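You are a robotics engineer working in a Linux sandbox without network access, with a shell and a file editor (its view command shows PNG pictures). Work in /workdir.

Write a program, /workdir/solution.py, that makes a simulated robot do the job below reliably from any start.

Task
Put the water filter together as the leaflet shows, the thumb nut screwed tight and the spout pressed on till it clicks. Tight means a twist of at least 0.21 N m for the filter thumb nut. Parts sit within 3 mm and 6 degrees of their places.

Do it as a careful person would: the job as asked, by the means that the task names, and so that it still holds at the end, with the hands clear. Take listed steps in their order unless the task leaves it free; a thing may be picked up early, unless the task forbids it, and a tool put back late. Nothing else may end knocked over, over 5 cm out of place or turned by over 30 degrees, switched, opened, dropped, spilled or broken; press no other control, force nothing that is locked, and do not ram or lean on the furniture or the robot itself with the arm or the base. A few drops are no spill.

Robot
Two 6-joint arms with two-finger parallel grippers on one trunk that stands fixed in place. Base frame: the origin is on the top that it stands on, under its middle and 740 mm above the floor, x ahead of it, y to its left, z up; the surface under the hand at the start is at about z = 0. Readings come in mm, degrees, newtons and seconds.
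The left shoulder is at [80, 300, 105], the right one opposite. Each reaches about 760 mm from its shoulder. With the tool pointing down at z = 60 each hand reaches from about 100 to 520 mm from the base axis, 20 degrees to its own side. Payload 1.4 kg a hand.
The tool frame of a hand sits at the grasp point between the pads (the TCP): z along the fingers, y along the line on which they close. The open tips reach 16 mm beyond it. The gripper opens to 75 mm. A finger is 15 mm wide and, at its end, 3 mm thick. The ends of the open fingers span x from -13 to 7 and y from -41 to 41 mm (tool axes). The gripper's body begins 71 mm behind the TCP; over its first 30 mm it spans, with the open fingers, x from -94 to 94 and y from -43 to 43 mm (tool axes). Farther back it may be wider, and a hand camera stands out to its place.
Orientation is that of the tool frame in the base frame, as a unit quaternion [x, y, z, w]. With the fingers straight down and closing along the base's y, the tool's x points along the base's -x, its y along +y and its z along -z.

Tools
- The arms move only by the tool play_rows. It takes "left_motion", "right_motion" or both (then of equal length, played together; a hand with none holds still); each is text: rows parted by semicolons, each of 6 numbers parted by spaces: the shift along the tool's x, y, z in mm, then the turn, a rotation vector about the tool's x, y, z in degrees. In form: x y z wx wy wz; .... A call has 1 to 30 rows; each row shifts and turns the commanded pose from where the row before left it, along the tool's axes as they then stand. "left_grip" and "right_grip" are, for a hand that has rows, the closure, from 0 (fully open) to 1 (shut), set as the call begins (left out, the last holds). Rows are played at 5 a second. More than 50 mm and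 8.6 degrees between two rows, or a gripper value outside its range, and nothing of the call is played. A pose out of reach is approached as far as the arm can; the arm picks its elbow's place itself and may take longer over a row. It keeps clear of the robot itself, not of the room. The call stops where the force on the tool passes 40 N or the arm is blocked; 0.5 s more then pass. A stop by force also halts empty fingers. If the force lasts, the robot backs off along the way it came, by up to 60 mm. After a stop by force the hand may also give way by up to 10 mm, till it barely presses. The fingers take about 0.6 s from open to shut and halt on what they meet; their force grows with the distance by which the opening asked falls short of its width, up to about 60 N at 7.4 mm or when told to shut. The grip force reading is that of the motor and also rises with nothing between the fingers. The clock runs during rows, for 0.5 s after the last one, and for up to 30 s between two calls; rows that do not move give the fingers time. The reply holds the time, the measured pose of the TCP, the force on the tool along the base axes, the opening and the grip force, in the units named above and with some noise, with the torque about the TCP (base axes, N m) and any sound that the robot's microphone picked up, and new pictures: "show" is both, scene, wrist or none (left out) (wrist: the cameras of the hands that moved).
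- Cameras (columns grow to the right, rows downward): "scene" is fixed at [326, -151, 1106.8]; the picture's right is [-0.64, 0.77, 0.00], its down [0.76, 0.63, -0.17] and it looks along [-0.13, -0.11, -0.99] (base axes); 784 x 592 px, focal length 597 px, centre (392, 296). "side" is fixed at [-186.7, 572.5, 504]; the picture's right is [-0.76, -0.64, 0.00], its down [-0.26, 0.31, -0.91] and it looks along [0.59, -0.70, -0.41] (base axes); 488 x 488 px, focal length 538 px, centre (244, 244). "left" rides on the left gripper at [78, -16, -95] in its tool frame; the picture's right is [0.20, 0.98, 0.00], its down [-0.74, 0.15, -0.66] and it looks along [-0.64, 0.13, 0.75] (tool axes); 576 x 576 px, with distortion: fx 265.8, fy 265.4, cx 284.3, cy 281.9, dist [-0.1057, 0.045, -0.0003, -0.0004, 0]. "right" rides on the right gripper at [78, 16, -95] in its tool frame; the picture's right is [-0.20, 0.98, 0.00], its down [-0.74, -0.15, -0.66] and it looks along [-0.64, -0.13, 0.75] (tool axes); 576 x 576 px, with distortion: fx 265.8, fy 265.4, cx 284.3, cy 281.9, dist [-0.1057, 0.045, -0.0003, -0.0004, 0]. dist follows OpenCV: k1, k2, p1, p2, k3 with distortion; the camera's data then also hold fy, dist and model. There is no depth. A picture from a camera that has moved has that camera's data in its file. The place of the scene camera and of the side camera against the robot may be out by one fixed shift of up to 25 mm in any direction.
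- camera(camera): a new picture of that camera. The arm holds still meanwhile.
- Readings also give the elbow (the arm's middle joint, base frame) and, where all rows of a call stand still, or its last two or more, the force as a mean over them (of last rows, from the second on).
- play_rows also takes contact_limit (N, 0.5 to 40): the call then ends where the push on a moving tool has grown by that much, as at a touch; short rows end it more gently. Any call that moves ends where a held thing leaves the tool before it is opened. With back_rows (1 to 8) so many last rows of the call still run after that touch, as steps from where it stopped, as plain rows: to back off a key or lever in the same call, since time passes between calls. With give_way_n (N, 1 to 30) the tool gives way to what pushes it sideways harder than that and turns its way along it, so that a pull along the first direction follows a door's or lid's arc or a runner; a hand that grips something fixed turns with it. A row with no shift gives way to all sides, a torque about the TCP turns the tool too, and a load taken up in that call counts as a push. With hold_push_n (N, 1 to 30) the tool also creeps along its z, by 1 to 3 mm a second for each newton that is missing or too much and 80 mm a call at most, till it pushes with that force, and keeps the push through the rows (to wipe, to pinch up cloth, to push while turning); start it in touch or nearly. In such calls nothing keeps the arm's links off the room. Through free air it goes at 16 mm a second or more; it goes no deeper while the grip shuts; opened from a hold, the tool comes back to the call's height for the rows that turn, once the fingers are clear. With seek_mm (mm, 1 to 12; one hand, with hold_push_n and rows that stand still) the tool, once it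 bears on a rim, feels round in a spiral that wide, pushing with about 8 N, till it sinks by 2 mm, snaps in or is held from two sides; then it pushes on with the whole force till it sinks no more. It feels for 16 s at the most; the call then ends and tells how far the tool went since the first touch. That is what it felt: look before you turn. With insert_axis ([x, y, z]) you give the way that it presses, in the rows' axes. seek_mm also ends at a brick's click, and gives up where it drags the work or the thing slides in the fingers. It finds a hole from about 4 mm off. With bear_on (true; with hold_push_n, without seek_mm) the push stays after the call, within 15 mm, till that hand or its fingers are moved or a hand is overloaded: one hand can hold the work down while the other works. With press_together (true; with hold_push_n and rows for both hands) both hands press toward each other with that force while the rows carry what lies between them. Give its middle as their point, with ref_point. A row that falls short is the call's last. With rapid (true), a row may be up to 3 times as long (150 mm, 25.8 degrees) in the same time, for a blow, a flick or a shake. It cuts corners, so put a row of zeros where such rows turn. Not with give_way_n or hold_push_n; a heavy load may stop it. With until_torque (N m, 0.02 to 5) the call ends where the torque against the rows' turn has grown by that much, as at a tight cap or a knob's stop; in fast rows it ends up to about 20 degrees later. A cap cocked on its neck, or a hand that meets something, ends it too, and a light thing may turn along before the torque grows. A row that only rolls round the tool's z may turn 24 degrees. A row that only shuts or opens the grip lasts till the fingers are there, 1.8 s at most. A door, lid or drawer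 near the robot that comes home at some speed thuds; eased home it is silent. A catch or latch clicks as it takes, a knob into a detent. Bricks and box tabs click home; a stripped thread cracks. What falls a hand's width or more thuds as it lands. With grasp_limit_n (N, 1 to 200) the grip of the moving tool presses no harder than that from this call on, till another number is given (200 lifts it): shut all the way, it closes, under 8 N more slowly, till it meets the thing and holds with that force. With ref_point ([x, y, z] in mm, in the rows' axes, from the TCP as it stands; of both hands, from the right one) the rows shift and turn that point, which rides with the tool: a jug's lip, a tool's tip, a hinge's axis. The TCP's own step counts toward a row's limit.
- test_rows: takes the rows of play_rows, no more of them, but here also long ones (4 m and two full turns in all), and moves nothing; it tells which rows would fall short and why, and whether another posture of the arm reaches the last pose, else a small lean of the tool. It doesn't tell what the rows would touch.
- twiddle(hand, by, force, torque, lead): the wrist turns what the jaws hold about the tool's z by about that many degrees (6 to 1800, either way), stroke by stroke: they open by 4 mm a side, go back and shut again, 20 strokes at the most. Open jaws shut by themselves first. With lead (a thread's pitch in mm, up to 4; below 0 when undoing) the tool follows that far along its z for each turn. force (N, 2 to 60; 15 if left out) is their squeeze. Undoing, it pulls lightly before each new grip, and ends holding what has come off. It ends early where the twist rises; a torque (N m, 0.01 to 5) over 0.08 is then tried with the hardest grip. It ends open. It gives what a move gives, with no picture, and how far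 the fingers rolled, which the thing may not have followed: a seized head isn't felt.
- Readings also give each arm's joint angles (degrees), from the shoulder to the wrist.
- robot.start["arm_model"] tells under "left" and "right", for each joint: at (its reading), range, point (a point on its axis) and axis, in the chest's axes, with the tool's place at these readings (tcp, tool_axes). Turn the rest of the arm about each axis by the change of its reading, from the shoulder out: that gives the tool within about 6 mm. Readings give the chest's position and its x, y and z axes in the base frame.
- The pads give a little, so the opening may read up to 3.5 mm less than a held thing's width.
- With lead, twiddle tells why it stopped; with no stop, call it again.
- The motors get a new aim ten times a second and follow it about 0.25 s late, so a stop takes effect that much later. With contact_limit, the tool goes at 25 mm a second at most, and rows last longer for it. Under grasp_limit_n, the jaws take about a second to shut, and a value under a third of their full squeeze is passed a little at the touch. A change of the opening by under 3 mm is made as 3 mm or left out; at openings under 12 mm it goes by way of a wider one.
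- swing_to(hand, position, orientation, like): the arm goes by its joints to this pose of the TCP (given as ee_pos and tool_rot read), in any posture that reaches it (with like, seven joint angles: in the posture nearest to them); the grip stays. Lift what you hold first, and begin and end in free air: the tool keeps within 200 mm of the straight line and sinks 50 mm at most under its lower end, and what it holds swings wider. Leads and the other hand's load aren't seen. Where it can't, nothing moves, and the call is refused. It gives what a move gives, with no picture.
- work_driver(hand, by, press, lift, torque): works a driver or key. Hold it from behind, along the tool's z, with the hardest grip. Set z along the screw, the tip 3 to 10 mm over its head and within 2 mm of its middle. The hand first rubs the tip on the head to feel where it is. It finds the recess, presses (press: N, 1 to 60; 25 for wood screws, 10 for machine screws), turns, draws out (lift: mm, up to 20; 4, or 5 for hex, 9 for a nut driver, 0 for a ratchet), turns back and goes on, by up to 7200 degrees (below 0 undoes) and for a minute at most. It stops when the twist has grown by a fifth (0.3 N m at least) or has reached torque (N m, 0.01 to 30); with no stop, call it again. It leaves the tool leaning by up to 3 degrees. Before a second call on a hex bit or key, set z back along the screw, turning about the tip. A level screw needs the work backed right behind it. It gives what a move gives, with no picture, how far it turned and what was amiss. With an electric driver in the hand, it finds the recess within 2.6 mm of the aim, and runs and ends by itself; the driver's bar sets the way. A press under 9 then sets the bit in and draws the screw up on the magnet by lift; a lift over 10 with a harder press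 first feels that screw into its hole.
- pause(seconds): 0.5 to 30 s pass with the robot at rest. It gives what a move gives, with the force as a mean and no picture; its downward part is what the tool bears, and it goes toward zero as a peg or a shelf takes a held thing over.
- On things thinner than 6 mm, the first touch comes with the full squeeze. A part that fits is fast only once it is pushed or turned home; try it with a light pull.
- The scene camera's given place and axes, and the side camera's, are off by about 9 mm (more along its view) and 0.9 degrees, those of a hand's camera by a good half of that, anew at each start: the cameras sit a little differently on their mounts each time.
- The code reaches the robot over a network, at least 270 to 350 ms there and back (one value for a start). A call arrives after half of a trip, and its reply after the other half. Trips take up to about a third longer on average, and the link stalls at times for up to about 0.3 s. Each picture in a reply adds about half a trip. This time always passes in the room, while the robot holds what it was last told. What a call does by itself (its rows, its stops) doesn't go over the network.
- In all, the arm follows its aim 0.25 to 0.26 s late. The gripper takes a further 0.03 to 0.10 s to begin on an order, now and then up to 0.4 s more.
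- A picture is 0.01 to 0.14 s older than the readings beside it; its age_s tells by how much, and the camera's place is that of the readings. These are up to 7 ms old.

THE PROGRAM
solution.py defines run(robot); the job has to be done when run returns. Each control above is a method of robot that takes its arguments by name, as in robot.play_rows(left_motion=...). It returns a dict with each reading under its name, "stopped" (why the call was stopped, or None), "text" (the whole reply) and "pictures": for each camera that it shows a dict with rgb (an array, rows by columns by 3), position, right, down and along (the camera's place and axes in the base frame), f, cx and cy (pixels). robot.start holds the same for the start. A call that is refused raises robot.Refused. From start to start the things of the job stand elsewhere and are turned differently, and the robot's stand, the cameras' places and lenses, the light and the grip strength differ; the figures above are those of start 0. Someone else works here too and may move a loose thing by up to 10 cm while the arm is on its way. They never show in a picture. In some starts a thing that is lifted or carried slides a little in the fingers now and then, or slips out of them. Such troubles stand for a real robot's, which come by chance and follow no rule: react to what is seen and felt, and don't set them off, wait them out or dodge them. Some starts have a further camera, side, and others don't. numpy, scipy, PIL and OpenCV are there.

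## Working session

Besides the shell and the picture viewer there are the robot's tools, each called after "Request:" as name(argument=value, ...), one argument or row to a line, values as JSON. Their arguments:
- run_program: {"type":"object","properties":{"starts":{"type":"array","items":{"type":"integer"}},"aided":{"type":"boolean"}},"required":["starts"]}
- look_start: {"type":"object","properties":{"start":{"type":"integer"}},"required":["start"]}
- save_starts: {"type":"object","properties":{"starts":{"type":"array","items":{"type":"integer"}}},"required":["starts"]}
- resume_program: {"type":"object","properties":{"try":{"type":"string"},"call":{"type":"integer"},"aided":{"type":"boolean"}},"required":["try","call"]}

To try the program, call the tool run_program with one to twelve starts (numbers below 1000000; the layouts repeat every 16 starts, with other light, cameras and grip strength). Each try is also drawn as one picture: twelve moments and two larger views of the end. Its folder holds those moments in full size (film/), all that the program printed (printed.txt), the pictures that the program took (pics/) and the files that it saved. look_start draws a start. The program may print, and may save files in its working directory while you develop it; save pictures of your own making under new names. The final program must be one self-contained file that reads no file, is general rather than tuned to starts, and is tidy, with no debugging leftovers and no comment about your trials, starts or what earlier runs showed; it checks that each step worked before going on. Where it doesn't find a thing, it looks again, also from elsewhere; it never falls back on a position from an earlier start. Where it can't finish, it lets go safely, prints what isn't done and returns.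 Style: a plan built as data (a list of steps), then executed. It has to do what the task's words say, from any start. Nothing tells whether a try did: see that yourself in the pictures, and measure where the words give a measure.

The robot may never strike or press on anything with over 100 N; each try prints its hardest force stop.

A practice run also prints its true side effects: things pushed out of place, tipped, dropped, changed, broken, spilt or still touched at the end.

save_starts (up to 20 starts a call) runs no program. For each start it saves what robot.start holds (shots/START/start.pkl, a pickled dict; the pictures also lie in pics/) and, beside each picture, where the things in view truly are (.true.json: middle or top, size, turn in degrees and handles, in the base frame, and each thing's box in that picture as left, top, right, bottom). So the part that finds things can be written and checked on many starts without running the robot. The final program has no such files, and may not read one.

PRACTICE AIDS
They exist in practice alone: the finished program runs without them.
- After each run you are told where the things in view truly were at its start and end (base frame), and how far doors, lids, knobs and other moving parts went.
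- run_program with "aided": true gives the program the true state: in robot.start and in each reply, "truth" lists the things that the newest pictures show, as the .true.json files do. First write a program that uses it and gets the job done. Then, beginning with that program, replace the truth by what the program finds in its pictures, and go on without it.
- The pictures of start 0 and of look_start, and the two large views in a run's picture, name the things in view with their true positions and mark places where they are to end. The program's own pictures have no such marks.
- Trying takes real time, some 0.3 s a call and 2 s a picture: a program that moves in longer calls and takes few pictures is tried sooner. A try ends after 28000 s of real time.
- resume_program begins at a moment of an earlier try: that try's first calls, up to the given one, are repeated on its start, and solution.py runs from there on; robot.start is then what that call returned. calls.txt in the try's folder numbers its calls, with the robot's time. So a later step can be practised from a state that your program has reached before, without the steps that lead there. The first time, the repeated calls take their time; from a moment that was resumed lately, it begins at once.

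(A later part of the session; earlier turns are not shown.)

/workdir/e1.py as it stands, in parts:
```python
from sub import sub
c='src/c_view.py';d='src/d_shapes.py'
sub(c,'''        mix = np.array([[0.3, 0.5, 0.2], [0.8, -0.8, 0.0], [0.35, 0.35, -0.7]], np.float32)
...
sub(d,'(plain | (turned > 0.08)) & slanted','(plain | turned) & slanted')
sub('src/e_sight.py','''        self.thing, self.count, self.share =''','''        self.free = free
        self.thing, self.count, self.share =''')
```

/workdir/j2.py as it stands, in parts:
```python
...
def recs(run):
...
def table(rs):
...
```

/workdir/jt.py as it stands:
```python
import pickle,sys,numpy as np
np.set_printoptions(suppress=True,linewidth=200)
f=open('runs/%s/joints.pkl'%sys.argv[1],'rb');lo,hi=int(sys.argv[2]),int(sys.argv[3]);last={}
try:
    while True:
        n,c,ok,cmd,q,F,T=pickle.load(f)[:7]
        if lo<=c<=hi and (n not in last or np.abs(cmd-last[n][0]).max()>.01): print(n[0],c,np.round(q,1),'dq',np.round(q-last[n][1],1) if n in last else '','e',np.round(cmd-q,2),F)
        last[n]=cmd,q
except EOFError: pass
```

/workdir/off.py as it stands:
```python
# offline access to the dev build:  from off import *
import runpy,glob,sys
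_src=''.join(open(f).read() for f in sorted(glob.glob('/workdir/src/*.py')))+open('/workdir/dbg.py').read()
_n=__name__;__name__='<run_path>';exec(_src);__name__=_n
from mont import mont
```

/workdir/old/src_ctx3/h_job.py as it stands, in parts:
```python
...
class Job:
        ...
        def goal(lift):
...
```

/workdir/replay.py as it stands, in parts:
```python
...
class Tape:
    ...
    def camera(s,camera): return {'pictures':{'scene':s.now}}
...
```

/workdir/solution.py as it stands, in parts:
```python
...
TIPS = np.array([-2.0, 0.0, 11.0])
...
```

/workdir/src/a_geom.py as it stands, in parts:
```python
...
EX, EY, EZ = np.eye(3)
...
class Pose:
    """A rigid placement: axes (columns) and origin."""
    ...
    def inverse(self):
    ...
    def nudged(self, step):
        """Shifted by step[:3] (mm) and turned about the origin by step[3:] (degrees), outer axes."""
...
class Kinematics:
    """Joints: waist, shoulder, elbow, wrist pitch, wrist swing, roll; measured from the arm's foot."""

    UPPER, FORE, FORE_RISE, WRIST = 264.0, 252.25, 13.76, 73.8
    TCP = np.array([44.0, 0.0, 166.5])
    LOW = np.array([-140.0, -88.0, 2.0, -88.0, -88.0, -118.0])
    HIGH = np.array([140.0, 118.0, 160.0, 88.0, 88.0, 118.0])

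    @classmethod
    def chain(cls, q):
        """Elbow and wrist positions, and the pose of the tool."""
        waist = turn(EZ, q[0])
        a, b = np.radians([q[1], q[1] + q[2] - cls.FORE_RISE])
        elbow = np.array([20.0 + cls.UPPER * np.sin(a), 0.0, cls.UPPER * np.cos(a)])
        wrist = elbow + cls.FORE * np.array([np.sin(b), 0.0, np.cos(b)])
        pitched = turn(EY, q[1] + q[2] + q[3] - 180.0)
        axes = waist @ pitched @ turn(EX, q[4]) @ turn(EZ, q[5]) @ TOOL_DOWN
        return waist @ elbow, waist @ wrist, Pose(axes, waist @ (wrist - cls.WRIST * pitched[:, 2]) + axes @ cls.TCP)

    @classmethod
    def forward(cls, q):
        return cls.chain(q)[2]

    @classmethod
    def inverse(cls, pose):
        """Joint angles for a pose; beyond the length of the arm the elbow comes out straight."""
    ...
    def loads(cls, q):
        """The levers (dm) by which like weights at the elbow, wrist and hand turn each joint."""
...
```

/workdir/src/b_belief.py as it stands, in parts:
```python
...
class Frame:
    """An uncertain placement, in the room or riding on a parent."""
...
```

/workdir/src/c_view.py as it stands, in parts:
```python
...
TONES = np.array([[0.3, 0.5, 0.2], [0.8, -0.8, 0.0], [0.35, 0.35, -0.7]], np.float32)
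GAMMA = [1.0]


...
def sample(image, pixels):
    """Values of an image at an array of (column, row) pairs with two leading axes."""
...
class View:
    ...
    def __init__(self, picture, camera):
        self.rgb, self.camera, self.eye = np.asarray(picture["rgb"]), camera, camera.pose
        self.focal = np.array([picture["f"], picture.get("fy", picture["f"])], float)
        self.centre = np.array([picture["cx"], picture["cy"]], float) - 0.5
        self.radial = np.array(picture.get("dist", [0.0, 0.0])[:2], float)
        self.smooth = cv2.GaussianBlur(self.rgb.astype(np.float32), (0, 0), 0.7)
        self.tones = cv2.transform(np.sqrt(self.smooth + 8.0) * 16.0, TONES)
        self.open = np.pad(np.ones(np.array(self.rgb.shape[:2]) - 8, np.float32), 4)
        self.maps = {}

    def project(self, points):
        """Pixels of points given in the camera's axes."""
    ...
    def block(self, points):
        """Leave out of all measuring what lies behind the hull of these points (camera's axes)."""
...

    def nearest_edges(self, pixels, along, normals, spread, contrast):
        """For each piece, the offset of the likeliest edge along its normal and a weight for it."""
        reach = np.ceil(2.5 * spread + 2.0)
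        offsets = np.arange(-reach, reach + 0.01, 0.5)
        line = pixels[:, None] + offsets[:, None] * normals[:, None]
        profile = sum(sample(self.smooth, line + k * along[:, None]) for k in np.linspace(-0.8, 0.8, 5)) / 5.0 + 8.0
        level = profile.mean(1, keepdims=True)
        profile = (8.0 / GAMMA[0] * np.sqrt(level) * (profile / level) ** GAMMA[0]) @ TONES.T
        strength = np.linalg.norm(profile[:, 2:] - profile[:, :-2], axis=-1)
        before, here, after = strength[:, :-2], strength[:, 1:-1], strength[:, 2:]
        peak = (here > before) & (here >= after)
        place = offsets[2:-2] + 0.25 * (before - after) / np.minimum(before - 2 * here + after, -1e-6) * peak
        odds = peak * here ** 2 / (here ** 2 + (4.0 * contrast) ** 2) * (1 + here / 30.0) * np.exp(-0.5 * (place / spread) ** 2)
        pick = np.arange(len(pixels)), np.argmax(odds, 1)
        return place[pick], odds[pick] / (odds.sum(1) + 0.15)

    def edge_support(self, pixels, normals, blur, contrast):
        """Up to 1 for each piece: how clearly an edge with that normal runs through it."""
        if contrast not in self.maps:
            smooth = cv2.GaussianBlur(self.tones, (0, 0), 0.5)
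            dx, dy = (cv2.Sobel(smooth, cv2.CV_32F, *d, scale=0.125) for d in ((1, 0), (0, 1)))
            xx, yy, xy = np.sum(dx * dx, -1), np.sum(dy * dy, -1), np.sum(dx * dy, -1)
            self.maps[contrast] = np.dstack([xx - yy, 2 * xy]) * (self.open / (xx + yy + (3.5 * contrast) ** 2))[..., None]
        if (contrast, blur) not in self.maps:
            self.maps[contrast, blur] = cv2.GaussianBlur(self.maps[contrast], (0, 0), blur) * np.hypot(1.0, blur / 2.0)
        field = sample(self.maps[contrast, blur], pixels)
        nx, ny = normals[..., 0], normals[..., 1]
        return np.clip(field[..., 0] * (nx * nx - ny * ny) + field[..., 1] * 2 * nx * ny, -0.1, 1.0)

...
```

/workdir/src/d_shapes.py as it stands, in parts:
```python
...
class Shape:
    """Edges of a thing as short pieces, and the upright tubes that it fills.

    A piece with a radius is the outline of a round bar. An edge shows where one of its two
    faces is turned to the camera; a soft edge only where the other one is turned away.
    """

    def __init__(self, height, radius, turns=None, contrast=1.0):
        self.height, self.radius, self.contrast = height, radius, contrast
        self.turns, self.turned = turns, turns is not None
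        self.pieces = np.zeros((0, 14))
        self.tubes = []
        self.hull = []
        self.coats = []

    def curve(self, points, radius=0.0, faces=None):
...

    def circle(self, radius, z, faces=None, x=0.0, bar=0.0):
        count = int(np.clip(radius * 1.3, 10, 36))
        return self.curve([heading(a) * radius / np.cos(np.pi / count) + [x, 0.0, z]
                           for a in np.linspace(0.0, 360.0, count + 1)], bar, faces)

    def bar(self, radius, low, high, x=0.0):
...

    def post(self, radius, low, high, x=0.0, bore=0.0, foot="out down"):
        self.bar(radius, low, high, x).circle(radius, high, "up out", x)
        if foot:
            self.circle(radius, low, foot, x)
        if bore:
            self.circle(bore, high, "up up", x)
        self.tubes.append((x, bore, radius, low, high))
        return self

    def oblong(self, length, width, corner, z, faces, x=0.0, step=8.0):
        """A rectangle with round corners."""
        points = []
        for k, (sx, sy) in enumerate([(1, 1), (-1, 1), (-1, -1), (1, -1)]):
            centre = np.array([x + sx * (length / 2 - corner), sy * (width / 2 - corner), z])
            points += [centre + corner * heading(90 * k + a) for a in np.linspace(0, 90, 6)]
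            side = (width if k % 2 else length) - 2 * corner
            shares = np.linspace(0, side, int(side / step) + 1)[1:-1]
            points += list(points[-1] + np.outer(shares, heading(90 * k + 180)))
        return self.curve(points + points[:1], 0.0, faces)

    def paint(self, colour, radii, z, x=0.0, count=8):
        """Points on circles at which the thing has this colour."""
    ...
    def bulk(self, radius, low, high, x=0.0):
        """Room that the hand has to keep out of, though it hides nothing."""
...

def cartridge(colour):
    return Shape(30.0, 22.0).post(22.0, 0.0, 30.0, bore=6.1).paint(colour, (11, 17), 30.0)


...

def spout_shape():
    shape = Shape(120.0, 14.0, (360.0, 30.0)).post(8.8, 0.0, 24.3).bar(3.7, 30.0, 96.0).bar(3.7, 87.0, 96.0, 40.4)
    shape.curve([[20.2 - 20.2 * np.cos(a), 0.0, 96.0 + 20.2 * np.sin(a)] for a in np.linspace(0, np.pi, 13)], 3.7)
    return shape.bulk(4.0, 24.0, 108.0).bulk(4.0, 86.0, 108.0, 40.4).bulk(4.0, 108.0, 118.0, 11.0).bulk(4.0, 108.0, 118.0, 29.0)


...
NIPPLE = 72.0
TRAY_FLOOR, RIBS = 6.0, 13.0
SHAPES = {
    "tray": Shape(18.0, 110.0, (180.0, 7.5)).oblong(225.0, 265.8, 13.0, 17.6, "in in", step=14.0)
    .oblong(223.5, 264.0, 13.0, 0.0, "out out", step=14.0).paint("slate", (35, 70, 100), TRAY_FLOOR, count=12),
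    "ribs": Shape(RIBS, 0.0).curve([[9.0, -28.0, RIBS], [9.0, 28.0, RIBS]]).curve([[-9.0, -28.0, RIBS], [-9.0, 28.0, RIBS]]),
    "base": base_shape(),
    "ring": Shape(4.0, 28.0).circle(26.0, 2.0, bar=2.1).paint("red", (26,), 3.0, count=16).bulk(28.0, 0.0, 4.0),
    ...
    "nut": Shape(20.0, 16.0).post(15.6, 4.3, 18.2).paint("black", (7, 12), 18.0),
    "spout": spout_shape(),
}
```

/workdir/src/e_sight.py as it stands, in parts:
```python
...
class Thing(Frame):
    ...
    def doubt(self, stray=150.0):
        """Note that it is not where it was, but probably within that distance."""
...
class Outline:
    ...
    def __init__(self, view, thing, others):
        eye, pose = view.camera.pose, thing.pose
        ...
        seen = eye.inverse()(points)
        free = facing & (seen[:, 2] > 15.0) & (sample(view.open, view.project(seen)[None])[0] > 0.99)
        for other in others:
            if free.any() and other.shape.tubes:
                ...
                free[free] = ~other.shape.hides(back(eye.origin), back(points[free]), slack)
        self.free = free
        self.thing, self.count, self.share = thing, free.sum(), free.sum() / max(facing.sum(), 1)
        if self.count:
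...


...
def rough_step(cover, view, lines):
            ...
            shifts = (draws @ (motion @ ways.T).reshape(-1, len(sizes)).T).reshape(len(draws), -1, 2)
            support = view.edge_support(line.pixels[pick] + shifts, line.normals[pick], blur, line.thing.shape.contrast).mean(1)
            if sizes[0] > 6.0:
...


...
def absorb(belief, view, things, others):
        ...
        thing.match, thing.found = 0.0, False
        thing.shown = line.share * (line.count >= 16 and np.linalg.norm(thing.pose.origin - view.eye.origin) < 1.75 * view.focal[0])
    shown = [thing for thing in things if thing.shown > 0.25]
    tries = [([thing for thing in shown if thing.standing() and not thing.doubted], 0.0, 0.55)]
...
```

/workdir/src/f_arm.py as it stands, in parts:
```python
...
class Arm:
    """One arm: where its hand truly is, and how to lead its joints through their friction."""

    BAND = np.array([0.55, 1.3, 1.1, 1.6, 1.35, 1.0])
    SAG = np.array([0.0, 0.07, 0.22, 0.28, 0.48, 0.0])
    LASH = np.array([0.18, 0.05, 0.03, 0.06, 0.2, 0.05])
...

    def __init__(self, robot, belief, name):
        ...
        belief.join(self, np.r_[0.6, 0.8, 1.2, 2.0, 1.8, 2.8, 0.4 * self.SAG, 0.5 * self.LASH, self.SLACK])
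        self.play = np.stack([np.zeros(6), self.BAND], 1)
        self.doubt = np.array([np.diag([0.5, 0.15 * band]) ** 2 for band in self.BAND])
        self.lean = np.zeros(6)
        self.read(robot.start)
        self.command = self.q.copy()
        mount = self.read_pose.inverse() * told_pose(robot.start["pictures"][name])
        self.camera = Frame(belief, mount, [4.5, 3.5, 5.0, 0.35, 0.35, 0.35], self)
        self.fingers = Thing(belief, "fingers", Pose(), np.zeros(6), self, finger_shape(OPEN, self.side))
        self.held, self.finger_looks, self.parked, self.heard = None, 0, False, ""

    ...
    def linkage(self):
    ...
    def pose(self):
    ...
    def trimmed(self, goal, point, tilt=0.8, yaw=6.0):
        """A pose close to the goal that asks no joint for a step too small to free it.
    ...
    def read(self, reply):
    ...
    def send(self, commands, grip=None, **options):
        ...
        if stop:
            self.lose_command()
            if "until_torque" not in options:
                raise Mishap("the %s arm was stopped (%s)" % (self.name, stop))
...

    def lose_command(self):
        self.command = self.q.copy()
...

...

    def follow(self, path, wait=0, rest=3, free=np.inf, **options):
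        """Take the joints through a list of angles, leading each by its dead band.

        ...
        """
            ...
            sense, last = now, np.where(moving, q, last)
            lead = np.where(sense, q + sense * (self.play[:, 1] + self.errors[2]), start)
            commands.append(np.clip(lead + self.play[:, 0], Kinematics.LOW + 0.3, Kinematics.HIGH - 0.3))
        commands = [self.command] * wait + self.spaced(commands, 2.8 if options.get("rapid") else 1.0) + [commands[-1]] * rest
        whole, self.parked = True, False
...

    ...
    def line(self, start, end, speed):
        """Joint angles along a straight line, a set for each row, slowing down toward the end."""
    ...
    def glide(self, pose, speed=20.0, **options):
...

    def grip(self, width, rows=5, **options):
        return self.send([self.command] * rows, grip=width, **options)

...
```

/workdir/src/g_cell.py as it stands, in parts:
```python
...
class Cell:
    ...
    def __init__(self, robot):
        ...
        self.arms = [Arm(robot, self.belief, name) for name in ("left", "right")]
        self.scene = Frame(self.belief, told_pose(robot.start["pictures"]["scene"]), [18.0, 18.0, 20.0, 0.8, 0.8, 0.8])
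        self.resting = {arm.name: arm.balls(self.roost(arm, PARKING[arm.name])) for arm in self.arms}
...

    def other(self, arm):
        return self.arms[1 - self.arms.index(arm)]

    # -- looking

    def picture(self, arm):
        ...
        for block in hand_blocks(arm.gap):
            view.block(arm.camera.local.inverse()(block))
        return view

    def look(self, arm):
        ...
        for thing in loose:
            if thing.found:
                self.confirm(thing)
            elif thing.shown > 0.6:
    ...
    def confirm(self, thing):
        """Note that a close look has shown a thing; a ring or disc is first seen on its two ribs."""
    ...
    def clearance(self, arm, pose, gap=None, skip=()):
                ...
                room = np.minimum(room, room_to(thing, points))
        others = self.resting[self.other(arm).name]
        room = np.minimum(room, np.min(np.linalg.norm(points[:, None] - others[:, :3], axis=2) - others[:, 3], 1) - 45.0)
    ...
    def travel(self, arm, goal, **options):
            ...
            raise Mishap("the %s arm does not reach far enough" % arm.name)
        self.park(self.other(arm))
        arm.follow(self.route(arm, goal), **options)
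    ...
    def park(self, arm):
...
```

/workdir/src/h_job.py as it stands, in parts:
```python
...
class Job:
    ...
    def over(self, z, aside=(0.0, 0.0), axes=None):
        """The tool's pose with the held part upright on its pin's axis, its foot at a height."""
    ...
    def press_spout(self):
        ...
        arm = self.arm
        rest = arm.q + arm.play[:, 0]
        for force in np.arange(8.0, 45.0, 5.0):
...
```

```bash
cd /workdir && cat > j5.py <<'EOF'
from j2 import *
RUNS=['023_start0','023_start3','024_start7','024_start3','024_start4','024_start5']
ALL=[]
for run in RUNS:
    R=recs(run)
    stop=min([int(l.split()[1]) for l in open('runs/%s/printed.txt'%run) if l.startswith('  !') and 'stopped' in l]+[999])
    for n in R:
        T=[t for t in table(R[n]) if t[0]<stop and np.linalg.norm(t[5])<9]
        if len(T)>15: ALL.append((run,n,T,R[n][0][3]))
def spatial(q):
    p,a,_=Kinematics.linkage(q);return np.vstack([np.radians(np.cross(p,a)).T,a.T])
B0=np.array([.48,.38,1.07,1.2,.8,.8]);BL=np.array([0,.14,0,0,1.6,0])
def kf(s0=.2,qo=.002,qb=.001,keep=1e9,o0=.3,R=.2,b0=.15,loaded=1,qt=0,robust=0,gr=0):
    E=[];X=[]
    for run,n,T,q0 in ALL:
        x=np.zeros(24);J=spatial(q0);P=block_diag(J@J.T*s0**2,np.eye(6)*o0**2,np.eye(6)*b0**2,np.diag([0,.05,.05,.5,.5,0])**2*gr)
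        for c,cmd,q,dq,dc,F in T:
            e=cmd-q;u=(np.abs(dq)>.3)&(np.abs(e)>.15);s=np.sign(e);L=Kinematics.loads(q)
            tr=min(np.abs(dq).max()+3,25);k=np.exp(-tr/keep)
            x[6:12]*=k;P[6:12]*=k;P[:,6:12]*=k
            P[6:12,6:12]+=np.eye(6)*qo*tr*np.array([.5,1,1,1,.5,.5])**2;P[12:18,12:18]+=np.eye(6)*qb*tr
            H=np.c_[np.linalg.inv(spatial(q)),np.eye(6),np.diag(s),np.diag(L)]
            r=e-s*((B0+BL*np.abs(L)) if loaded else Arm.BAND)-H@x
            E.append(np.where(u,r,np.nan))
            p,a,tool=Kinematics.linkage(q);d=np.radians(np.cross(a,tool(TIPS)-p)).T@(r*u);X.append([np.linalg.norm(d[:2]),abs(d[2]),np.abs(dq).max()])
            H,r=H[u],r[u];Rm=np.diag(R**2*(1+robust*(r/.4)**2))
            K=P@H.T@np.linalg.inv(H@P@H.T+Rm);x+=K@r;P-=K@H@P
    E=np.abs(np.array(E));X=np.array(X);sm=X[:,2]<10
    return '%s xy %s z %s small xy %s'%(np.nanpercentile(E,85,axis=0),np.percentile(X[:,0],[50,85,95]),np.percentile(X[:,1],[50,85,95]),np.percentile(X[sm,0],[50,85,95]))
print('old  ',kf(0,.004,.001,o0=.5,R=.15,loaded=0))
for a in [dict(),dict(qo=0,qb=0),dict(qo=0,qb=0,gr=1),dict(qo=.0005,qb=.0001),dict(qo=.002,qb=.0001,keep=40),dict(qo=.002,qb=.0001,keep=40,gr=1),dict(qo=.002,qb=.0001,keep=40,gr=1,robust=1),dict(qo=.004,qb=.0001,keep=25,gr=1,robust=1),dict(qo=.002,qb=.0001,keep=40,gr=1,s0=.4),dict(qo=.002,qb=.0001,keep=40,gr=1,s0=.1)]: print(kf(**a),a)
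EOF
OMP_NUM_THREADS=1 python3 j5.py
```

```text
old   [0.36 0.71 0.5  0.51 0.46 0.51] xy [0.96 2.45 4.07] z [0.99 2.83 5.66] small xy [0.68 1.66 3.18]
[0.3  0.37 0.47 0.45 0.39 0.48] xy [0.91 1.97 3.21] z [0.82 2.01 4.26] small xy [0.65 1.59 3.4 ] {}
[0.3  0.38 0.45 0.54 0.36 0.47] xy [0.97 2.04 3.09] z [0.8  2.06 3.74] small xy [0.87 2.05 3.26] {'qo': 0, 'qb': 0}
[0.29 0.36 0.46 0.53 0.36 0.46] xy [0.95 2.15 4.29] z [0.83 2.18 4.19] small xy [0.79 2.25 4.51] {'qo': 0, 'qb': 0, 'gr': 1}
[0.28 0.36 0.43 0.45 0.36 0.47] xy [0.85 1.82 3.15] z [0.72 1.96 3.52] small xy [0.62 1.55 3.09] {'qo': 0.0005, 'qb': 0.0001}
[0.28 0.39 0.42 0.48 0.33 0.44] xy [0.96 1.86 3.21] z [0.86 2.23 3.68] small xy [0.69 1.72 3.1 ] {'qo': 0.002, 'qb': 0.0001, 'keep': 40}
[0.28 0.37 0.42 0.46 0.35 0.44] xy [0.86 1.9  3.1 ] z [0.75 1.86 3.43] small xy [0.65 1.66 3.19] {'qo': 0.002, 'qb': 0.0001, 'keep': 40, 'gr': 1}
[0.28 0.37 0.42 0.44 0.34 0.43] xy [0.85 1.75 2.78] z [0.72 1.8  3.53] small xy [0.66 1.65 2.83] {'qo': 0.002, 'qb': 0.0001, 'keep': 40, 'gr': 1, 'robust': 1}
[0.28 0.37 0.43 0.44 0.34 0.42] xy [0.86 1.72 2.82] z [0.7  1.89 3.51] small xy [0.67 1.65 2.97] {'qo': 0.004, 'qb': 0.0001, 'keep': 25, 'gr': 1, 'robust': 1}
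[0.29 0.36 0.42 0.45 0.35 0.43] xy [0.87 1.92 3.16] z [0.74 1.86 3.43] small xy [0.67 1.65 3.29] {'qo': 0.002, 'qb': 0.0001, 'keep': 40, 'gr': 1, 's0': 0.4}
[0.27 0.37 0.42 0.45 0.36 0.43] xy [0.83 1.92 3.03] z [0.73 1.91 3.42] small xy [0.64 1.67 3.17] {'qo': 0.002, 'qb': 0.0001, 'keep': 40, 'gr': 1, 's0': 0.1}
```

```bash
cd /workdir && cat > j6.py <<'EOF'
import io,contextlib
with contextlib.redirect_stdout(io.StringIO()):
    from j5 import *
for j in range(6):
    D=[];O=[]
    for run,n,T,q0 in ALL:
        e=np.array([t[1]-t[2] for t in T])[:,j];dq=np.array([t[3] for t in T])[:,j];big=np.array([np.abs(t[3]).max() for t in T])
        b=B0[j]+BL[j]*np.abs([Kinematics.loads(t[2])[j] for t in T]);r=e-np.sign(e)*b
        for k in range(1,len(T)):
            if big[k]<10 and abs(dq[k])>.3 and abs(dq[k-1])>.3 and abs(e[k])>.15:
                (D if np.sign(e[k])==np.sign(e[k-1]) else O).append((r[k],r[k-1],dq[k],big[k-1]))
    D,O=np.array(D),np.array(O)
    f=lambda x:np.percentile(np.abs(x),[50,85])
    print(j,'same',len(D),'raw',f(D[:,0]),'incr',f(D[:,0]-D[:,1]),'half',f(D[:,0]-.6*D[:,1]),'| rev',len(O),'raw',f(O[:,0]),'incr',f(O[:,0]-O[:,1]),'half',f(O[:,0]-.4*O[:,1]),'anti',f(O[:,0]+.4*O[:,1]))
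EOF
OMP_NUM_THREADS=1 python3 j6.py; python3 jt.py 023_start0 150 200 | cut -c1-150 | head -40
```

```text
0 same 29 raw [0.19 0.45] incr [0.26 0.46] half [0.22 0.39] | rev 9 raw [0.19 0.26] incr [0.2  0.32] half [0.11 0.22] anti [0.24 0.39]
1 same 68 raw [0.23 0.53] incr [0.13 0.32] half [0.15 0.34] | rev 53 raw [0.31 0.91] incr [0.21 0.4 ] half [0.25 0.63] anti [0.34 1.24]
2 same 116 raw [0.29 0.55] incr [0.17 0.37] half [0.19 0.36] | rev 64 raw [0.38 0.77] incr [0.34 0.73] half [0.28 0.57] anti [0.47 0.97]
3 same 132 raw [0.21 0.7 ] incr [0.19 0.48] half [0.18 0.44] | rev 68 raw [0.33 0.96] incr [0.33 0.57] half [0.29 0.66] anti [0.44 1.3 ]
4 same 17 raw [0.19 0.32] incr [0.27 0.43] half [0.18 0.35] | rev 17 raw [0.14 0.3 ] incr [0.21 0.47] half [0.21 0.29] anti [0.13 0.38]
5 same 44 raw [0.19 0.4 ] incr [0.32 0.56] half [0.18 0.45] | rev 53 raw [0.15 0.33] incr [0.25 0.5 ] half [0.17 0.33] anti [0.18 0.39]
r 151 [14.6 -6.6 93.6 70.7  0.8  3.3] dq [ -0.    2.6 -18.7  16.   -0.1   0. ] e [ 0.08  0.84 -1.72  1.89 -0.31 -0.01] [-3.3 -0.7 -3.1]
r 153 [52.4 39.9 41.2 63.1  1.4  0.3] dq [ 37.9  46.5 -52.4  -7.6   0.5  -3. ] e [ 0.68  1.46 -1.74 -0.92 -0.94 -0.71] [-4.3 -7.3 -3.7]
r 155 [52.3 39.1 53.1 55.6  1.   0.4] dq [-0.1 -0.8 11.9 -7.6 -0.3  0.1] e [ 0.28 -1.78 -0.08 -0.5  -1.14 -0.11] [5.6 6.6 3.4]
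r 157 [52.3 39.2 60.1 49.7  0.9 -1.1] dq [-0.   0.1  7.  -5.9 -0.1 -1.6] e [ 0.15  1.23  0.59 -1.22 -0.34 -0.99] [-0.4 -1.4  0.1]
r 159 [52.2 42.1 45.5 62.4  0.9 -1.1] dq [ -0.1   2.7 -14.8  12.9   0.1   0.1] e [ 0.26  1.39 -2.1   1.41 -0.49 -0.25] [-6.  -6.6 -4.5]
r 161 [13.9 -5.2 75.7 81.8  0.2 -0.3] dq [-38.3 -47.2  30.2  19.4  -0.7   0.8] e [-0.58 -1.19  0.01  1.57 -0.53  0.73] [3.  1.9 2.8]
r 163 [13.8 -5.  79.2 79.5  0.3 -1.4] dq [-0.1  0.1  3.5 -2.2  0.2 -1.1] e [ 0.09 -0.02  0.17 -1.34 -0.58 -1.01] [0.6 0.  1.6]
r 165 [13.8 -7.9 85.7 74.8  0.3 -1.3] dq [-0.  -2.8  6.4 -4.7 -0.   0. ] e [ 0.05 -1.3   0.28 -1.35 -0.41 -0.18] [2.9 1.7 2.7]
r 166 [ 13.8 -10.5  95.3  67.7   0.3  -1.4] dq [ 0.  -2.7  9.6 -7.1 -0.  -0. ] e [ 0.01 -1.34  0.45 -1.36 -0.4  -0.13] [2.7 1.5 2.4]
r 167 [ 13.8 -13.6 119.8  46.3   0.4  -1.4] dq [  0.   -3.1  24.5 -21.4   0.1  -0.1] e [ 0.01 -1.33  0.75 -1.68 -0.52 -0.09] [2.7 1.7 2.3]
r 169 [ 13.7 -10.7  98.7  64.6   0.6  -1.2] dq [ -0.1   2.9 -21.1  18.2   0.1   0.1] e [ 0.15  0.94 -2.05  2.11 -0.48 -0.25] [-3.2  0.2 -3. ]
r 171 [56.7 26.3 82.4 50.2  1.   0.6] dq [ 43.   36.9 -16.3 -14.4   0.4   1.9] e [ 0.69  0.89  0.33 -0.86  0.19  0.61] [1.3 0.1 2.4]
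r 173 [56.5 27.3 88.9 42.6  1.1  0.7] dq [-0.2  1.   6.6 -7.6  0.   0.1] e [ 0.24  1.21  0.62 -0.89  0.33 -0.28] [ 0.1 -0.3  1.3]
r 175 [56.4 27.2 93.7 36.7  1.   0.3] dq [-0.1 -0.1  4.8 -5.9 -0.  -0.4] e [ 0.16  0.05  0.78 -1.08 -0.34 -1.19] [1.2 1.6 1.7]
r 177 [56.4 25.7 86.  46.7  1.   0.2] dq [-0.1 -1.5 -7.9 10.2  0.1  0.1] e [ 0.14 -2.06 -1.33  1.38 -0.44 -0.41] [ 1.3  0.8 -2.3]
r 179 [13.8 -6.5 93.  71.6  0.2 -0.1] dq [-42.5 -32.2   7.   24.8  -0.8  -0.3] e [-0.35 -1.15 -0.05  1.91 -0.68 -0.99] [3.  1.7 2.5]
r 181 [13.9 -6.4 96.1 68.8  0.3 -2.8] dq [ 0.1  0.1  3.1 -2.8  0.1 -2.7] e [ 0.1  -0.09  0.28 -1.02 -0.48 -1.4 ] [1.6 0.3 1.7]
r 183 [14.  -6.4 99.4 66.1  0.2 -2.9] dq [ 0.1  0.1  3.4 -2.7 -0.2 -0.2] e [ 0.11 -0.07  0.25 -0.87 -0.2  -0.25] [ 1.1 -0.5  2. ]
r 184 [ 14.1  -6.4 103.4  62.6   0.1  -2.8] dq [ 0.1 -0.1  4.  -3.5 -0.   0.1] e [ 0.05  0.05  0.19 -0.72 -0.33 -0.53] [ 1.7 -0.4  1.6]
r 186 [14.  -3.9 91.5 72.6  0.2 -2.9] dq [ -0.    2.5 -12.2  10.3  -0.    0. ] e [ 0.19  0.93 -1.96  2.07 -0.37 -0.42] [-3.  -0.8 -2.9]
r 188 [ 61.6   9.1 103.9  48.    1.1   0.5] dq [ 47.6  12.9  12.5 -24.7   0.9   3.3] e [ 0.63  0.95  0.57 -0.97  0.36  0.66] [0.5 0.2 2.8]
r 190 [ 61.   11.2 110.6  39.6   1.    0.6] dq [-0.6  2.1  6.7 -8.4 -0.1  0.2] e [-0.3   0.84  0.48 -0.82  0.59  0.72] [-0.7  0.1  2.4]
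r 192 [ 61.1  14.3 110.6  38.5   0.9  -2.1] dq [ 0.   3.1 -0.  -1.1 -0.1 -2.7] e [ 0.09  0.96 -0.66 -0.73 -0.16 -1.19] [-1.  -2.3  1.6]
r 194 [ 61.   11.7 103.2  48.6   1.   -1.9] dq [-0.1 -2.8 -7.4 10.3  0.1  0.3] e [ 0.24 -1.4  -1.76  1.83 -0.38 -0.51] [-0.2  0.  -3.6]
r 196 [14.1 -1.3 87.1 76.5  0.3 -0.5] dq [-46.9 -13.  -16.1  27.9  -0.7   1.4] e [-0.41 -1.03 -1.79  2.    0.41  0.7 ] [ 0.2  1.2 -2. ]
r 198 [14.2 -1.1 91.  73.8  0.2 -2.4] dq [ 0.1  0.1  3.9 -2.7 -0.1 -1.9] e [ 0.   -0.16  0.24 -0.73 -0.16 -0.97] [2.  0.  1.8]
r 200 [14.1 -1.3 93.2 72.2  0.2 -2.1] dq [-0.1 -0.1  2.1 -1.6 -0.   0.3] e [ 0.19  0.09  0.57 -1.02 -0.26  0.87] [2.3 0.8 4.6]
```

```bash
cd /workdir && cp -r src old/src_ctx5a && python3 - <<'EOF'
import re
def sub(path,*pairs):
    s=open(path).read()
    for a,b in pairs:
        assert s.count(a)==1,(path,s.count(a),a)
        s=s.replace(a,b)
    open(path,'w').write(s)
open('ed.py','w').write('''def sub(path,*pairs):
    s=open(path).read()
    for a,b in pairs:
        assert s.count(a)==1,(path,s.count(a),a)
        s=s.replace(a,b)
    open(path,'w').write(s)
def cut(path,start,end,new):
    s=open(path).read()
    assert s.count(start)==1,(path,s.count(start),start)
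    i=s.index(start);j=s.index(end,i+1) if end else len(s)
    open(path,'w').write(s[:i]+new+s[j:])
''')
from ed import cut
sub('src/a_geom.py',('''    @classmethod
    def loads(''','''    @classmethod
    def twists(cls, q):
        """The shift (at the foot) and turn that a degree of each joint gives the hand."""
        points, axes, _ = cls.linkage(q)
        return np.vstack([np.radians(np.cross(points, axes)).T, axes.T])

    @classmethod
    def loads('''))
sub('src/c_view.py',('GAMMA = [1.0]\n',''),
 ('''        self.maps = {}

    def project''','''        self.maps, self.in_front = {}, None

    def project'''),
 ('def nearest_edges(self, pixels, along, normals, spread, contrast):','def nearest_edges(self, pixels, along, normals, spread, gains):'),
 ('''        level = profile.mean(1, keepdims=True)
        profile = (8.0 / GAMMA[0] * np.sqrt(level) * (profile / level) ** GAMMA[0]) @ TONES.T
''','''        profile = (5.3 * profile ** 1.5 / profile.mean(1, keepdims=True)) @ TONES.T * gains
'''),
 ('(here ** 2 + (4.0 * contrast) ** 2)','(here ** 2 + 16.0)'),
 ('blur, contrast):','blur, gains):'),
 ('''        if contrast not in self.maps:
            smooth = cv2.GaussianBlur(self.tones, (0, 0), 0.5)''','''        if gains not in self.maps:
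            smooth = cv2.GaussianBlur(self.tones, (0, 0), 0.5) * np.float32(gains)'''),
 ('self.maps[contrast] = np.dstack([xx - yy, 2 * xy]) * (self.open / (xx + yy + (3.5 * contrast) ** 2))[..., None]','self.maps[gains] = np.dstack([xx - yy, 2 * xy]) * (self.open / (xx + yy + 12.0))[..., None]'),
 ('''        if (contrast, blur) not in self.maps:
            self.maps[contrast, blur] = cv2.GaussianBlur(self.maps[contrast], (0, 0), blur) * np.hypot(1.0, blur / 2.0)
        field = sample(self.maps[contrast, blur], pixels)''','''        if (gains, blur) not in self.maps:
            self.maps[gains, blur] = cv2.GaussianBlur(self.maps[gains], (0, 0), blur) * np.hypot(1.0, blur / 2.0)
        field = sample(self.maps[gains, blur], pixels)'''))
s=open('src/e_sight.py').read().replace('shape.contrast','shape.gains');open('src/e_sight.py','w').write(s)
sub('src/e_sight.py',('        self.free = free\n',''),
 ('''        free = facing & (seen[:, 2] > 15.0) & (sample(view.open, view.project(seen)[None])[0] > 0.99)
''','''        free = facing & (seen[:, 2] > 15.0) & ((sample(view.open, view.project(seen)[None])[0] > 0.99) | (thing is view.in_front))
'''),
 ('''        thing.shown = line.share * (line.count >= 16 and np.linalg.norm(thing.pose.origin - view.eye.origin) < 1.75 * view.focal[0])
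''','''        near = np.linalg.norm(thing.pose(0.7 * thing.shape.height * EZ) - view.eye.origin) < 1.7 * view.focal[0]
        thing.shown = line.share * (near and line.count >= 16)
'''))
sub('src/d_shapes.py',
 ('''    faces is turned to the camera; a soft edge only where the other one is turned away.
''','''    faces is turned to the camera; a soft edge only where the other one is turned away.
    `gains` weigh the steps in brightness, red to green and yellow to blue at its edges.
'''),
 ('''turns=None, contrast=1.0):
        self.height, self.radius, self.contrast = height, radius, contrast''','''turns=None, gains=(1.0, 1.0, 1.0)):
        self.height, self.radius, self.gains = height, radius, gains'''),
 ('''    def circle(self, radius, z, faces=None, x=0.0, bar=0.0):
        count = int(np.clip(radius * 1.3, 10, 36))
''','''    def circle(self, radius, z, faces=None, x=0.0, bar=0.0, density=1.3):
        count = int(np.clip(radius * density, 10, 40))
'''))
cut('src/d_shapes.py','    def post(','    def oblong','''    def solid(self, radius, low, high, x=0.0, bore=0.0):
        self.tubes.append((x, bore, radius, low, high))
        return self

    def post(self, radius, low, high, x=0.0, bore=0.0, foot="out down", chamfer=0.0):
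        self.bar(radius, low, high, x).circle(radius - chamfer, high, "up out", x)
        if foot:
            self.circle(radius - chamfer, low, foot, x)
        if bore:
            self.circle(bore, high, "up up", x)
        return self.solid(radius, low, high, x, bore)

''')
cut('src/d_shapes.py','def cartridge(','def spout_shape','''def cartridge(colour, radius, bore):
    return Shape(30.0, 22.0).post(radius, 0.2, 29.8, bore=bore).paint(colour, (11, 17), 30.0)


def disc_shape():
    shape = Shape(7.0, 22.0, gains=(0.3, 1.0, 2.0)).bar(22.1, 1.0, 6.0).solid(22.0, 0.6, 6.85, bore=6.5)
    return shape.circle(22.0, 6.85, "up out soft", density=2.0).circle(21.85, 0.6, "out down", density=2.0).paint("blue", (8, 20), 7.0)


def sleeve_shape():
    shape = Shape(116.0, 28.0, gains=(2.5, 2.5, 2.5)).bar(28.0, 0.0, 115.0)
    return shape.circle(27.8, 115.3).circle(27.9, 0.0, "out out").bulk(28.0, 0.0, 116.0)


def base_shape():
    shape = Shape(164.0, 70.0, (360.0, 15.0)).oblong(149.2, 99.4, 26.0, 20.1, "up out", 19.5).oblong(148.0, 98.8, 26.0, 0.2, "out out", 19.5)
    shape.post(35.0, 22.0, 31.9, bore=30.4, foot="out out").post(3.1, 27.0, 38.7, NIPPLE, foot=None).circle(9.9, 25.5, "up up", NIPPLE)
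    shape.bar(5.9, 28.0, 131.0).circle(5.8, 131.0, "up out soft").solid(5.9, 28.0, 131.0)
    shape.bar(3.9, 137.0, 162.0).circle(3.9, 134.6, "out out").circle(3.0, 164.0, "up out").solid(3.9, 131.0, 163.5)
    return shape.paint("white", (41,), 22.0).paint("white", (17,), 22.0, NIPPLE).bulk(55.0, 0.0, 22.0).bulk(55.0, 0.0, 22.0, 42.0)


''')
cut('src/d_shapes.py','    "tray": Shape','    "spout": spout','''    "tray": Shape(18.0, 110.0, (180.0, 7.5)).oblong(225.4, 265.9, 13.0, 17.6, "in in", step=14.0)
    .oblong(223.2, 265.5, 13.0, 0.7, "out out", step=14.0).paint("slate", (35, 70, 100), TRAY_FLOOR, count=12),
    "ribs": Shape(RIBS, 0.0).curve([[9.0, -28.0, RIBS], [9.0, 28.0, RIBS]]).curve([[-9.0, -28.0, RIBS], [-9.0, 28.0, RIBS]]),
    "base": base_shape(),
    "ring": Shape(4.0, 28.0).circle(25.7, 2.2, bar=2.3).paint("red", (26,), 3.0, count=16).bulk(28.0, 0.0, 4.0),
    "disc": disc_shape(),
    "carbon cartridge": cartridge("black", 22.1, 7.1),
    "resin cartridge": cartridge("orange", 22.2, 7.0),
    "mineral cartridge": cartridge("white", 22.3, 6.4),
    "sleeve": sleeve_shape(),
    "lid": Shape(16.0, 29.5).post(29.7, 6.4, 15.1, bore=4.35, chamfer=0.3).paint("white", (12, 25), 16.0),
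    "nut": Shape(20.0, 16.0).post(15.9, 3.0, 17.9, chamfer=0.35).paint("black", (7, 12), 18.0),
''')
# ---- arm
sub('src/f_arm.py',
 ('''    BAND = np.array([0.55, 1.3, 1.1, 1.6, 1.35, 1.0])
''','''    BAND = np.array([0.48, 0.38, 1.07, 1.2, 0.8, 0.8])
    BAND_PER_LOAD = np.array([0.0, 0.14, 0.0, 0.0, 1.6, 0.0])
'''),
 ('''        self.play = np.stack([np.zeros(6), self.BAND], 1)
        self.doubt = np.array([np.diag([0.5, 0.15 * band]) ** 2 for band in self.BAND])
        self.lean = np.zeros(6)
        self.read(robot.start)
        self.command = self.q.copy()
''','''        self.bias, self.drag, self.lean = np.zeros((3, 6))
        self.doubt = np.diag(np.repeat([0.0, 0.3, 0.15], 6) ** 2)
        self.restart(robot.start, 0.2)
'''),
 ('self.held, self.finger_looks, self.parked, self.heard = None, 0, False, ""','self.held, self.other, self.finger_looks, self.parked, self.heard = None, None, 0, False, ""'),
 ('''            self.lose_command()
''','''            for arm in (self, self.other):
                arm.restart(self.reply, 0.6)
'''),
 ('''            lead = np.where(sense, q + sense * (self.play[:, 1] + self.errors[2]), start)
            commands.append(np.clip(lead + self.play[:, 0], Kinematics.LOW + 0.3, Kinematics.HIGH - 0.3))
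''','''            lead = np.where(sense, q + sense * (self.band(q) + self.errors[2]), start)
            commands.append(np.clip(lead + self.bias, Kinematics.LOW + 0.3, Kinematics.HIGH - 0.3))
'''),
 ('''    def grip(self, width''','''    def settle(self, goal, point, within):
        """Bring a point of the tool to its place in a pose, correcting what a first move leaves over."""
        for _ in range(3):
            self.glide(self.trimmed(goal, point), 8.0, free=8.0)
            if np.linalg.norm((self.pose(point) - goal(point)) / within) < 1.0:
                break

    def grip(self, width'''))
cut('src/f_arm.py','    def lose_command','    def follow','''    def restart(self, reply, spread):
        """Take the commanded pose to be the measured one, give or take some degrees a joint."""
        self.read(reply)
        self.command, twists = self.q.copy(), Kinematics.twists(self.q)
        self.doubt[:6] = self.doubt[:, :6] = 0.0
        self.doubt[:6, :6] = twists @ twists.T * spread ** 2

    def band(self, q):
        """By how much a command has to lead each joint to move it against its friction."""
        return self.BAND + self.BAND_PER_LOAD * np.abs(Kinematics.loads(q)) + self.drag

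    def learn(self, sense, stuck, travel):
        """Update the commanded pose, and the joints' bias and drag, from those last led in `sense`."""
        self.doubt += np.diag(np.r_[np.zeros(6), 3.0, 10.0, 10.0, 10.0, 3.0, 3.0, np.ones(6)]) * 1e-4 * min(travel + 3.0, 25.0)
        rows = np.c_[np.linalg.inv(Kinematics.twists(self.q)), np.eye(6), np.diag(sense)][sense != 0.0]
        miss = (self.command - self.q - self.bias - sense * (self.band(self.q) + 0.15 * stuck))[sense != 0.0]
        scatter = rows @ self.doubt @ rows.T
        gain = self.doubt @ rows.T @ np.linalg.inv(scatter + np.diag(0.04 + 0.01 * miss ** 2 / (0.04 + np.diag(scatter))))
        twist, bias, drag = (gain @ miss).reshape(3, 6)
        self.doubt -= gain @ rows @ self.doubt
        self.command = Kinematics.inverse(Pose().nudged(-twist) * Kinematics.forward(self.command))
        self.bias, self.drag = self.bias + bias, np.clip(self.drag + drag, -0.6 * self.BAND, 1.5 * self.BAND)

''')
sub('src/g_cell.py',
 ('''        self.scene = Frame(''','''        self.arms[0].other, self.arms[1].other = self.arms[::-1]
        self.scene = Frame('''),
 ('''    def other(self, arm):
        return self.arms[1 - self.arms.index(arm)]

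''',''),
 ('self.resting[self.other(arm).name]','self.resting[arm.other.name]'),('self.park(self.other(arm))','self.park(arm.other)'),
 ('''            view.block(arm.camera.local.inverse()(block))
''','''            view.block(arm.camera.local.inverse()(block))
        view.in_front = arm.held if arm.gap > 28.0 else None
'''),
 ('''            if thing.found:
                self.confirm(thing)''','''            riders = [other.found for other in self.things if other.parent is thing and other.shown > 0.25]
            thing.found |= sum(riders) > max(len(riders) / 2.0, 1.0)
            if thing.found:
                self.confirm(thing)'''))
sub('src/h_job.py',('arm.q + arm.play[:, 0]','arm.q + arm.bias'))
s=open('dbg.py').read().replace('shape.contrast','shape.gains');open('dbg.py','w').write(s)
EOF
cat > j7.py <<'EOF'
from off import *
print({k:len(s.pieces) for k,s in SHAPES.items()})
EOF
python3 j7.py; cat t4.py | head -40; ls *.py
```

```text
{'tray': 164, 'ribs': 2, 'base': 329, 'ring': 66, 'disc': 82, 'carbon cartridge': 76, 'resin cartridge': 76, 'mineral cartridge': 76, 'sleeve': 110, 'lid': 88, 'nut': 44, 'spout': 80}
from dev import *
from t2 import truth_pose,KIND
import time,types
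def cases(n):
  out=[]
  for f in sorted(glob.glob('/tmp/w/v%s0?.pkl'%n)):
    v,T,tr=loadview(f);TT={KIND.get(t['name'],t['name']):truth_pose(t) for t in tr if 'foot_top_z' in t}
    ref=[(k,p) for k,p,fd in T if k in('nut','ring','lid') and fd]
    if not ref or 'sleeve' not in TT: continue
    off=ref[0][1].origin-TT[ref[0][0]].origin;off[2]=0
    if sys.argv[1]=='spout': T=T+[('sleeve',Pose(None,TT['sleeve'].origin+off),1)]
    u=unexplained(v,[types.SimpleNamespace(kind=k,pose=p,shape=SHAPES[k]) for k,p,_ in T])
    out.append((f,u,T,{k:Pose(p.axes,p.origin+off) for k,p in TT.items()}))
  return out
def search(vs,T,TT,kind):
    trays=[p for k,p,_ in T if k=='tray']
    def rest(o):
        ok=np.any([np.all(np.abs(p.inverse()(o)[:,:2])<[100,120],1) for p in trays],0)
        for k,p,_ in T:
            if k not in('tray','sleeve','spout'): ok&=np.linalg.norm((o-p.origin)[:,:2],axis=1)>.85*(SHAPES[k].radius+SHAPES[kind].radius)
        return (o+[0,0,6])[ok]
    return sightings(vs,SHAPES[kind],TABLE[0],TABLE[1],rest)
def rate(vs,T,TT,kind):
    F=search(vs,T,TT,kind);q=TT[kind]
    ok=[np.linalg.norm(p.origin-q.origin)<9 and (kind!='spout' or abs(wrap(bearing(p.axes[:,0])-bearing(q.axes[:,0])))<15) for _,p in F]
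    near=[np.linalg.norm(p.origin-q.origin)<9 for _,p in F]
    return '%2d/%2d/%2d'%(100*max([s for (s,_),o in zip(F,ok) if o] or [0]),100*max([s for (s,_),o,n in zip(F,ok,near) if n and not o] or [0]),100*max([s for (s,_),n in zip(F,near) if not n] or [0]))
if __name__=='__main__':
  for n in (1,2,3,4,6,7,11):
    C=cases(n)[-3:]
    for kind in sys.argv[1:]:
        print('%2d'%n,kind.ljust(6),*[rate([c[1]],c[2],c[3],kind) for c in C],' all',rate([c[1] for c in C],*C[-1][2:],kind))
b3.py
bund.py
bund2.py
crop.py
dbg.py
dev.py
dims.py
e1.py
ed.py
errm.py
exp1.py
exp2.py
exp3.py
f1.py
fing.py
fing2.py
fingm.py
j2.py
j3.py
j4.py
j5.py
j6.py
j7.py
jt.py
k1.py
k2.py
kin.py
mont.py
off.py
r1.py
replay.py
solution.py
sub.py
t1.py
t10.py
t11.py
t12.py
t13.py
t14.py
t2.py
t3.py
t4.py
t5.py
t6.py
t7.py
t8.py
t9.py
x1.py
x10.py
x2.py
x3.py
x4.py
x5.py
x6.py
x7.py
x8.py
x9.py
xf.py
zoom.py
```

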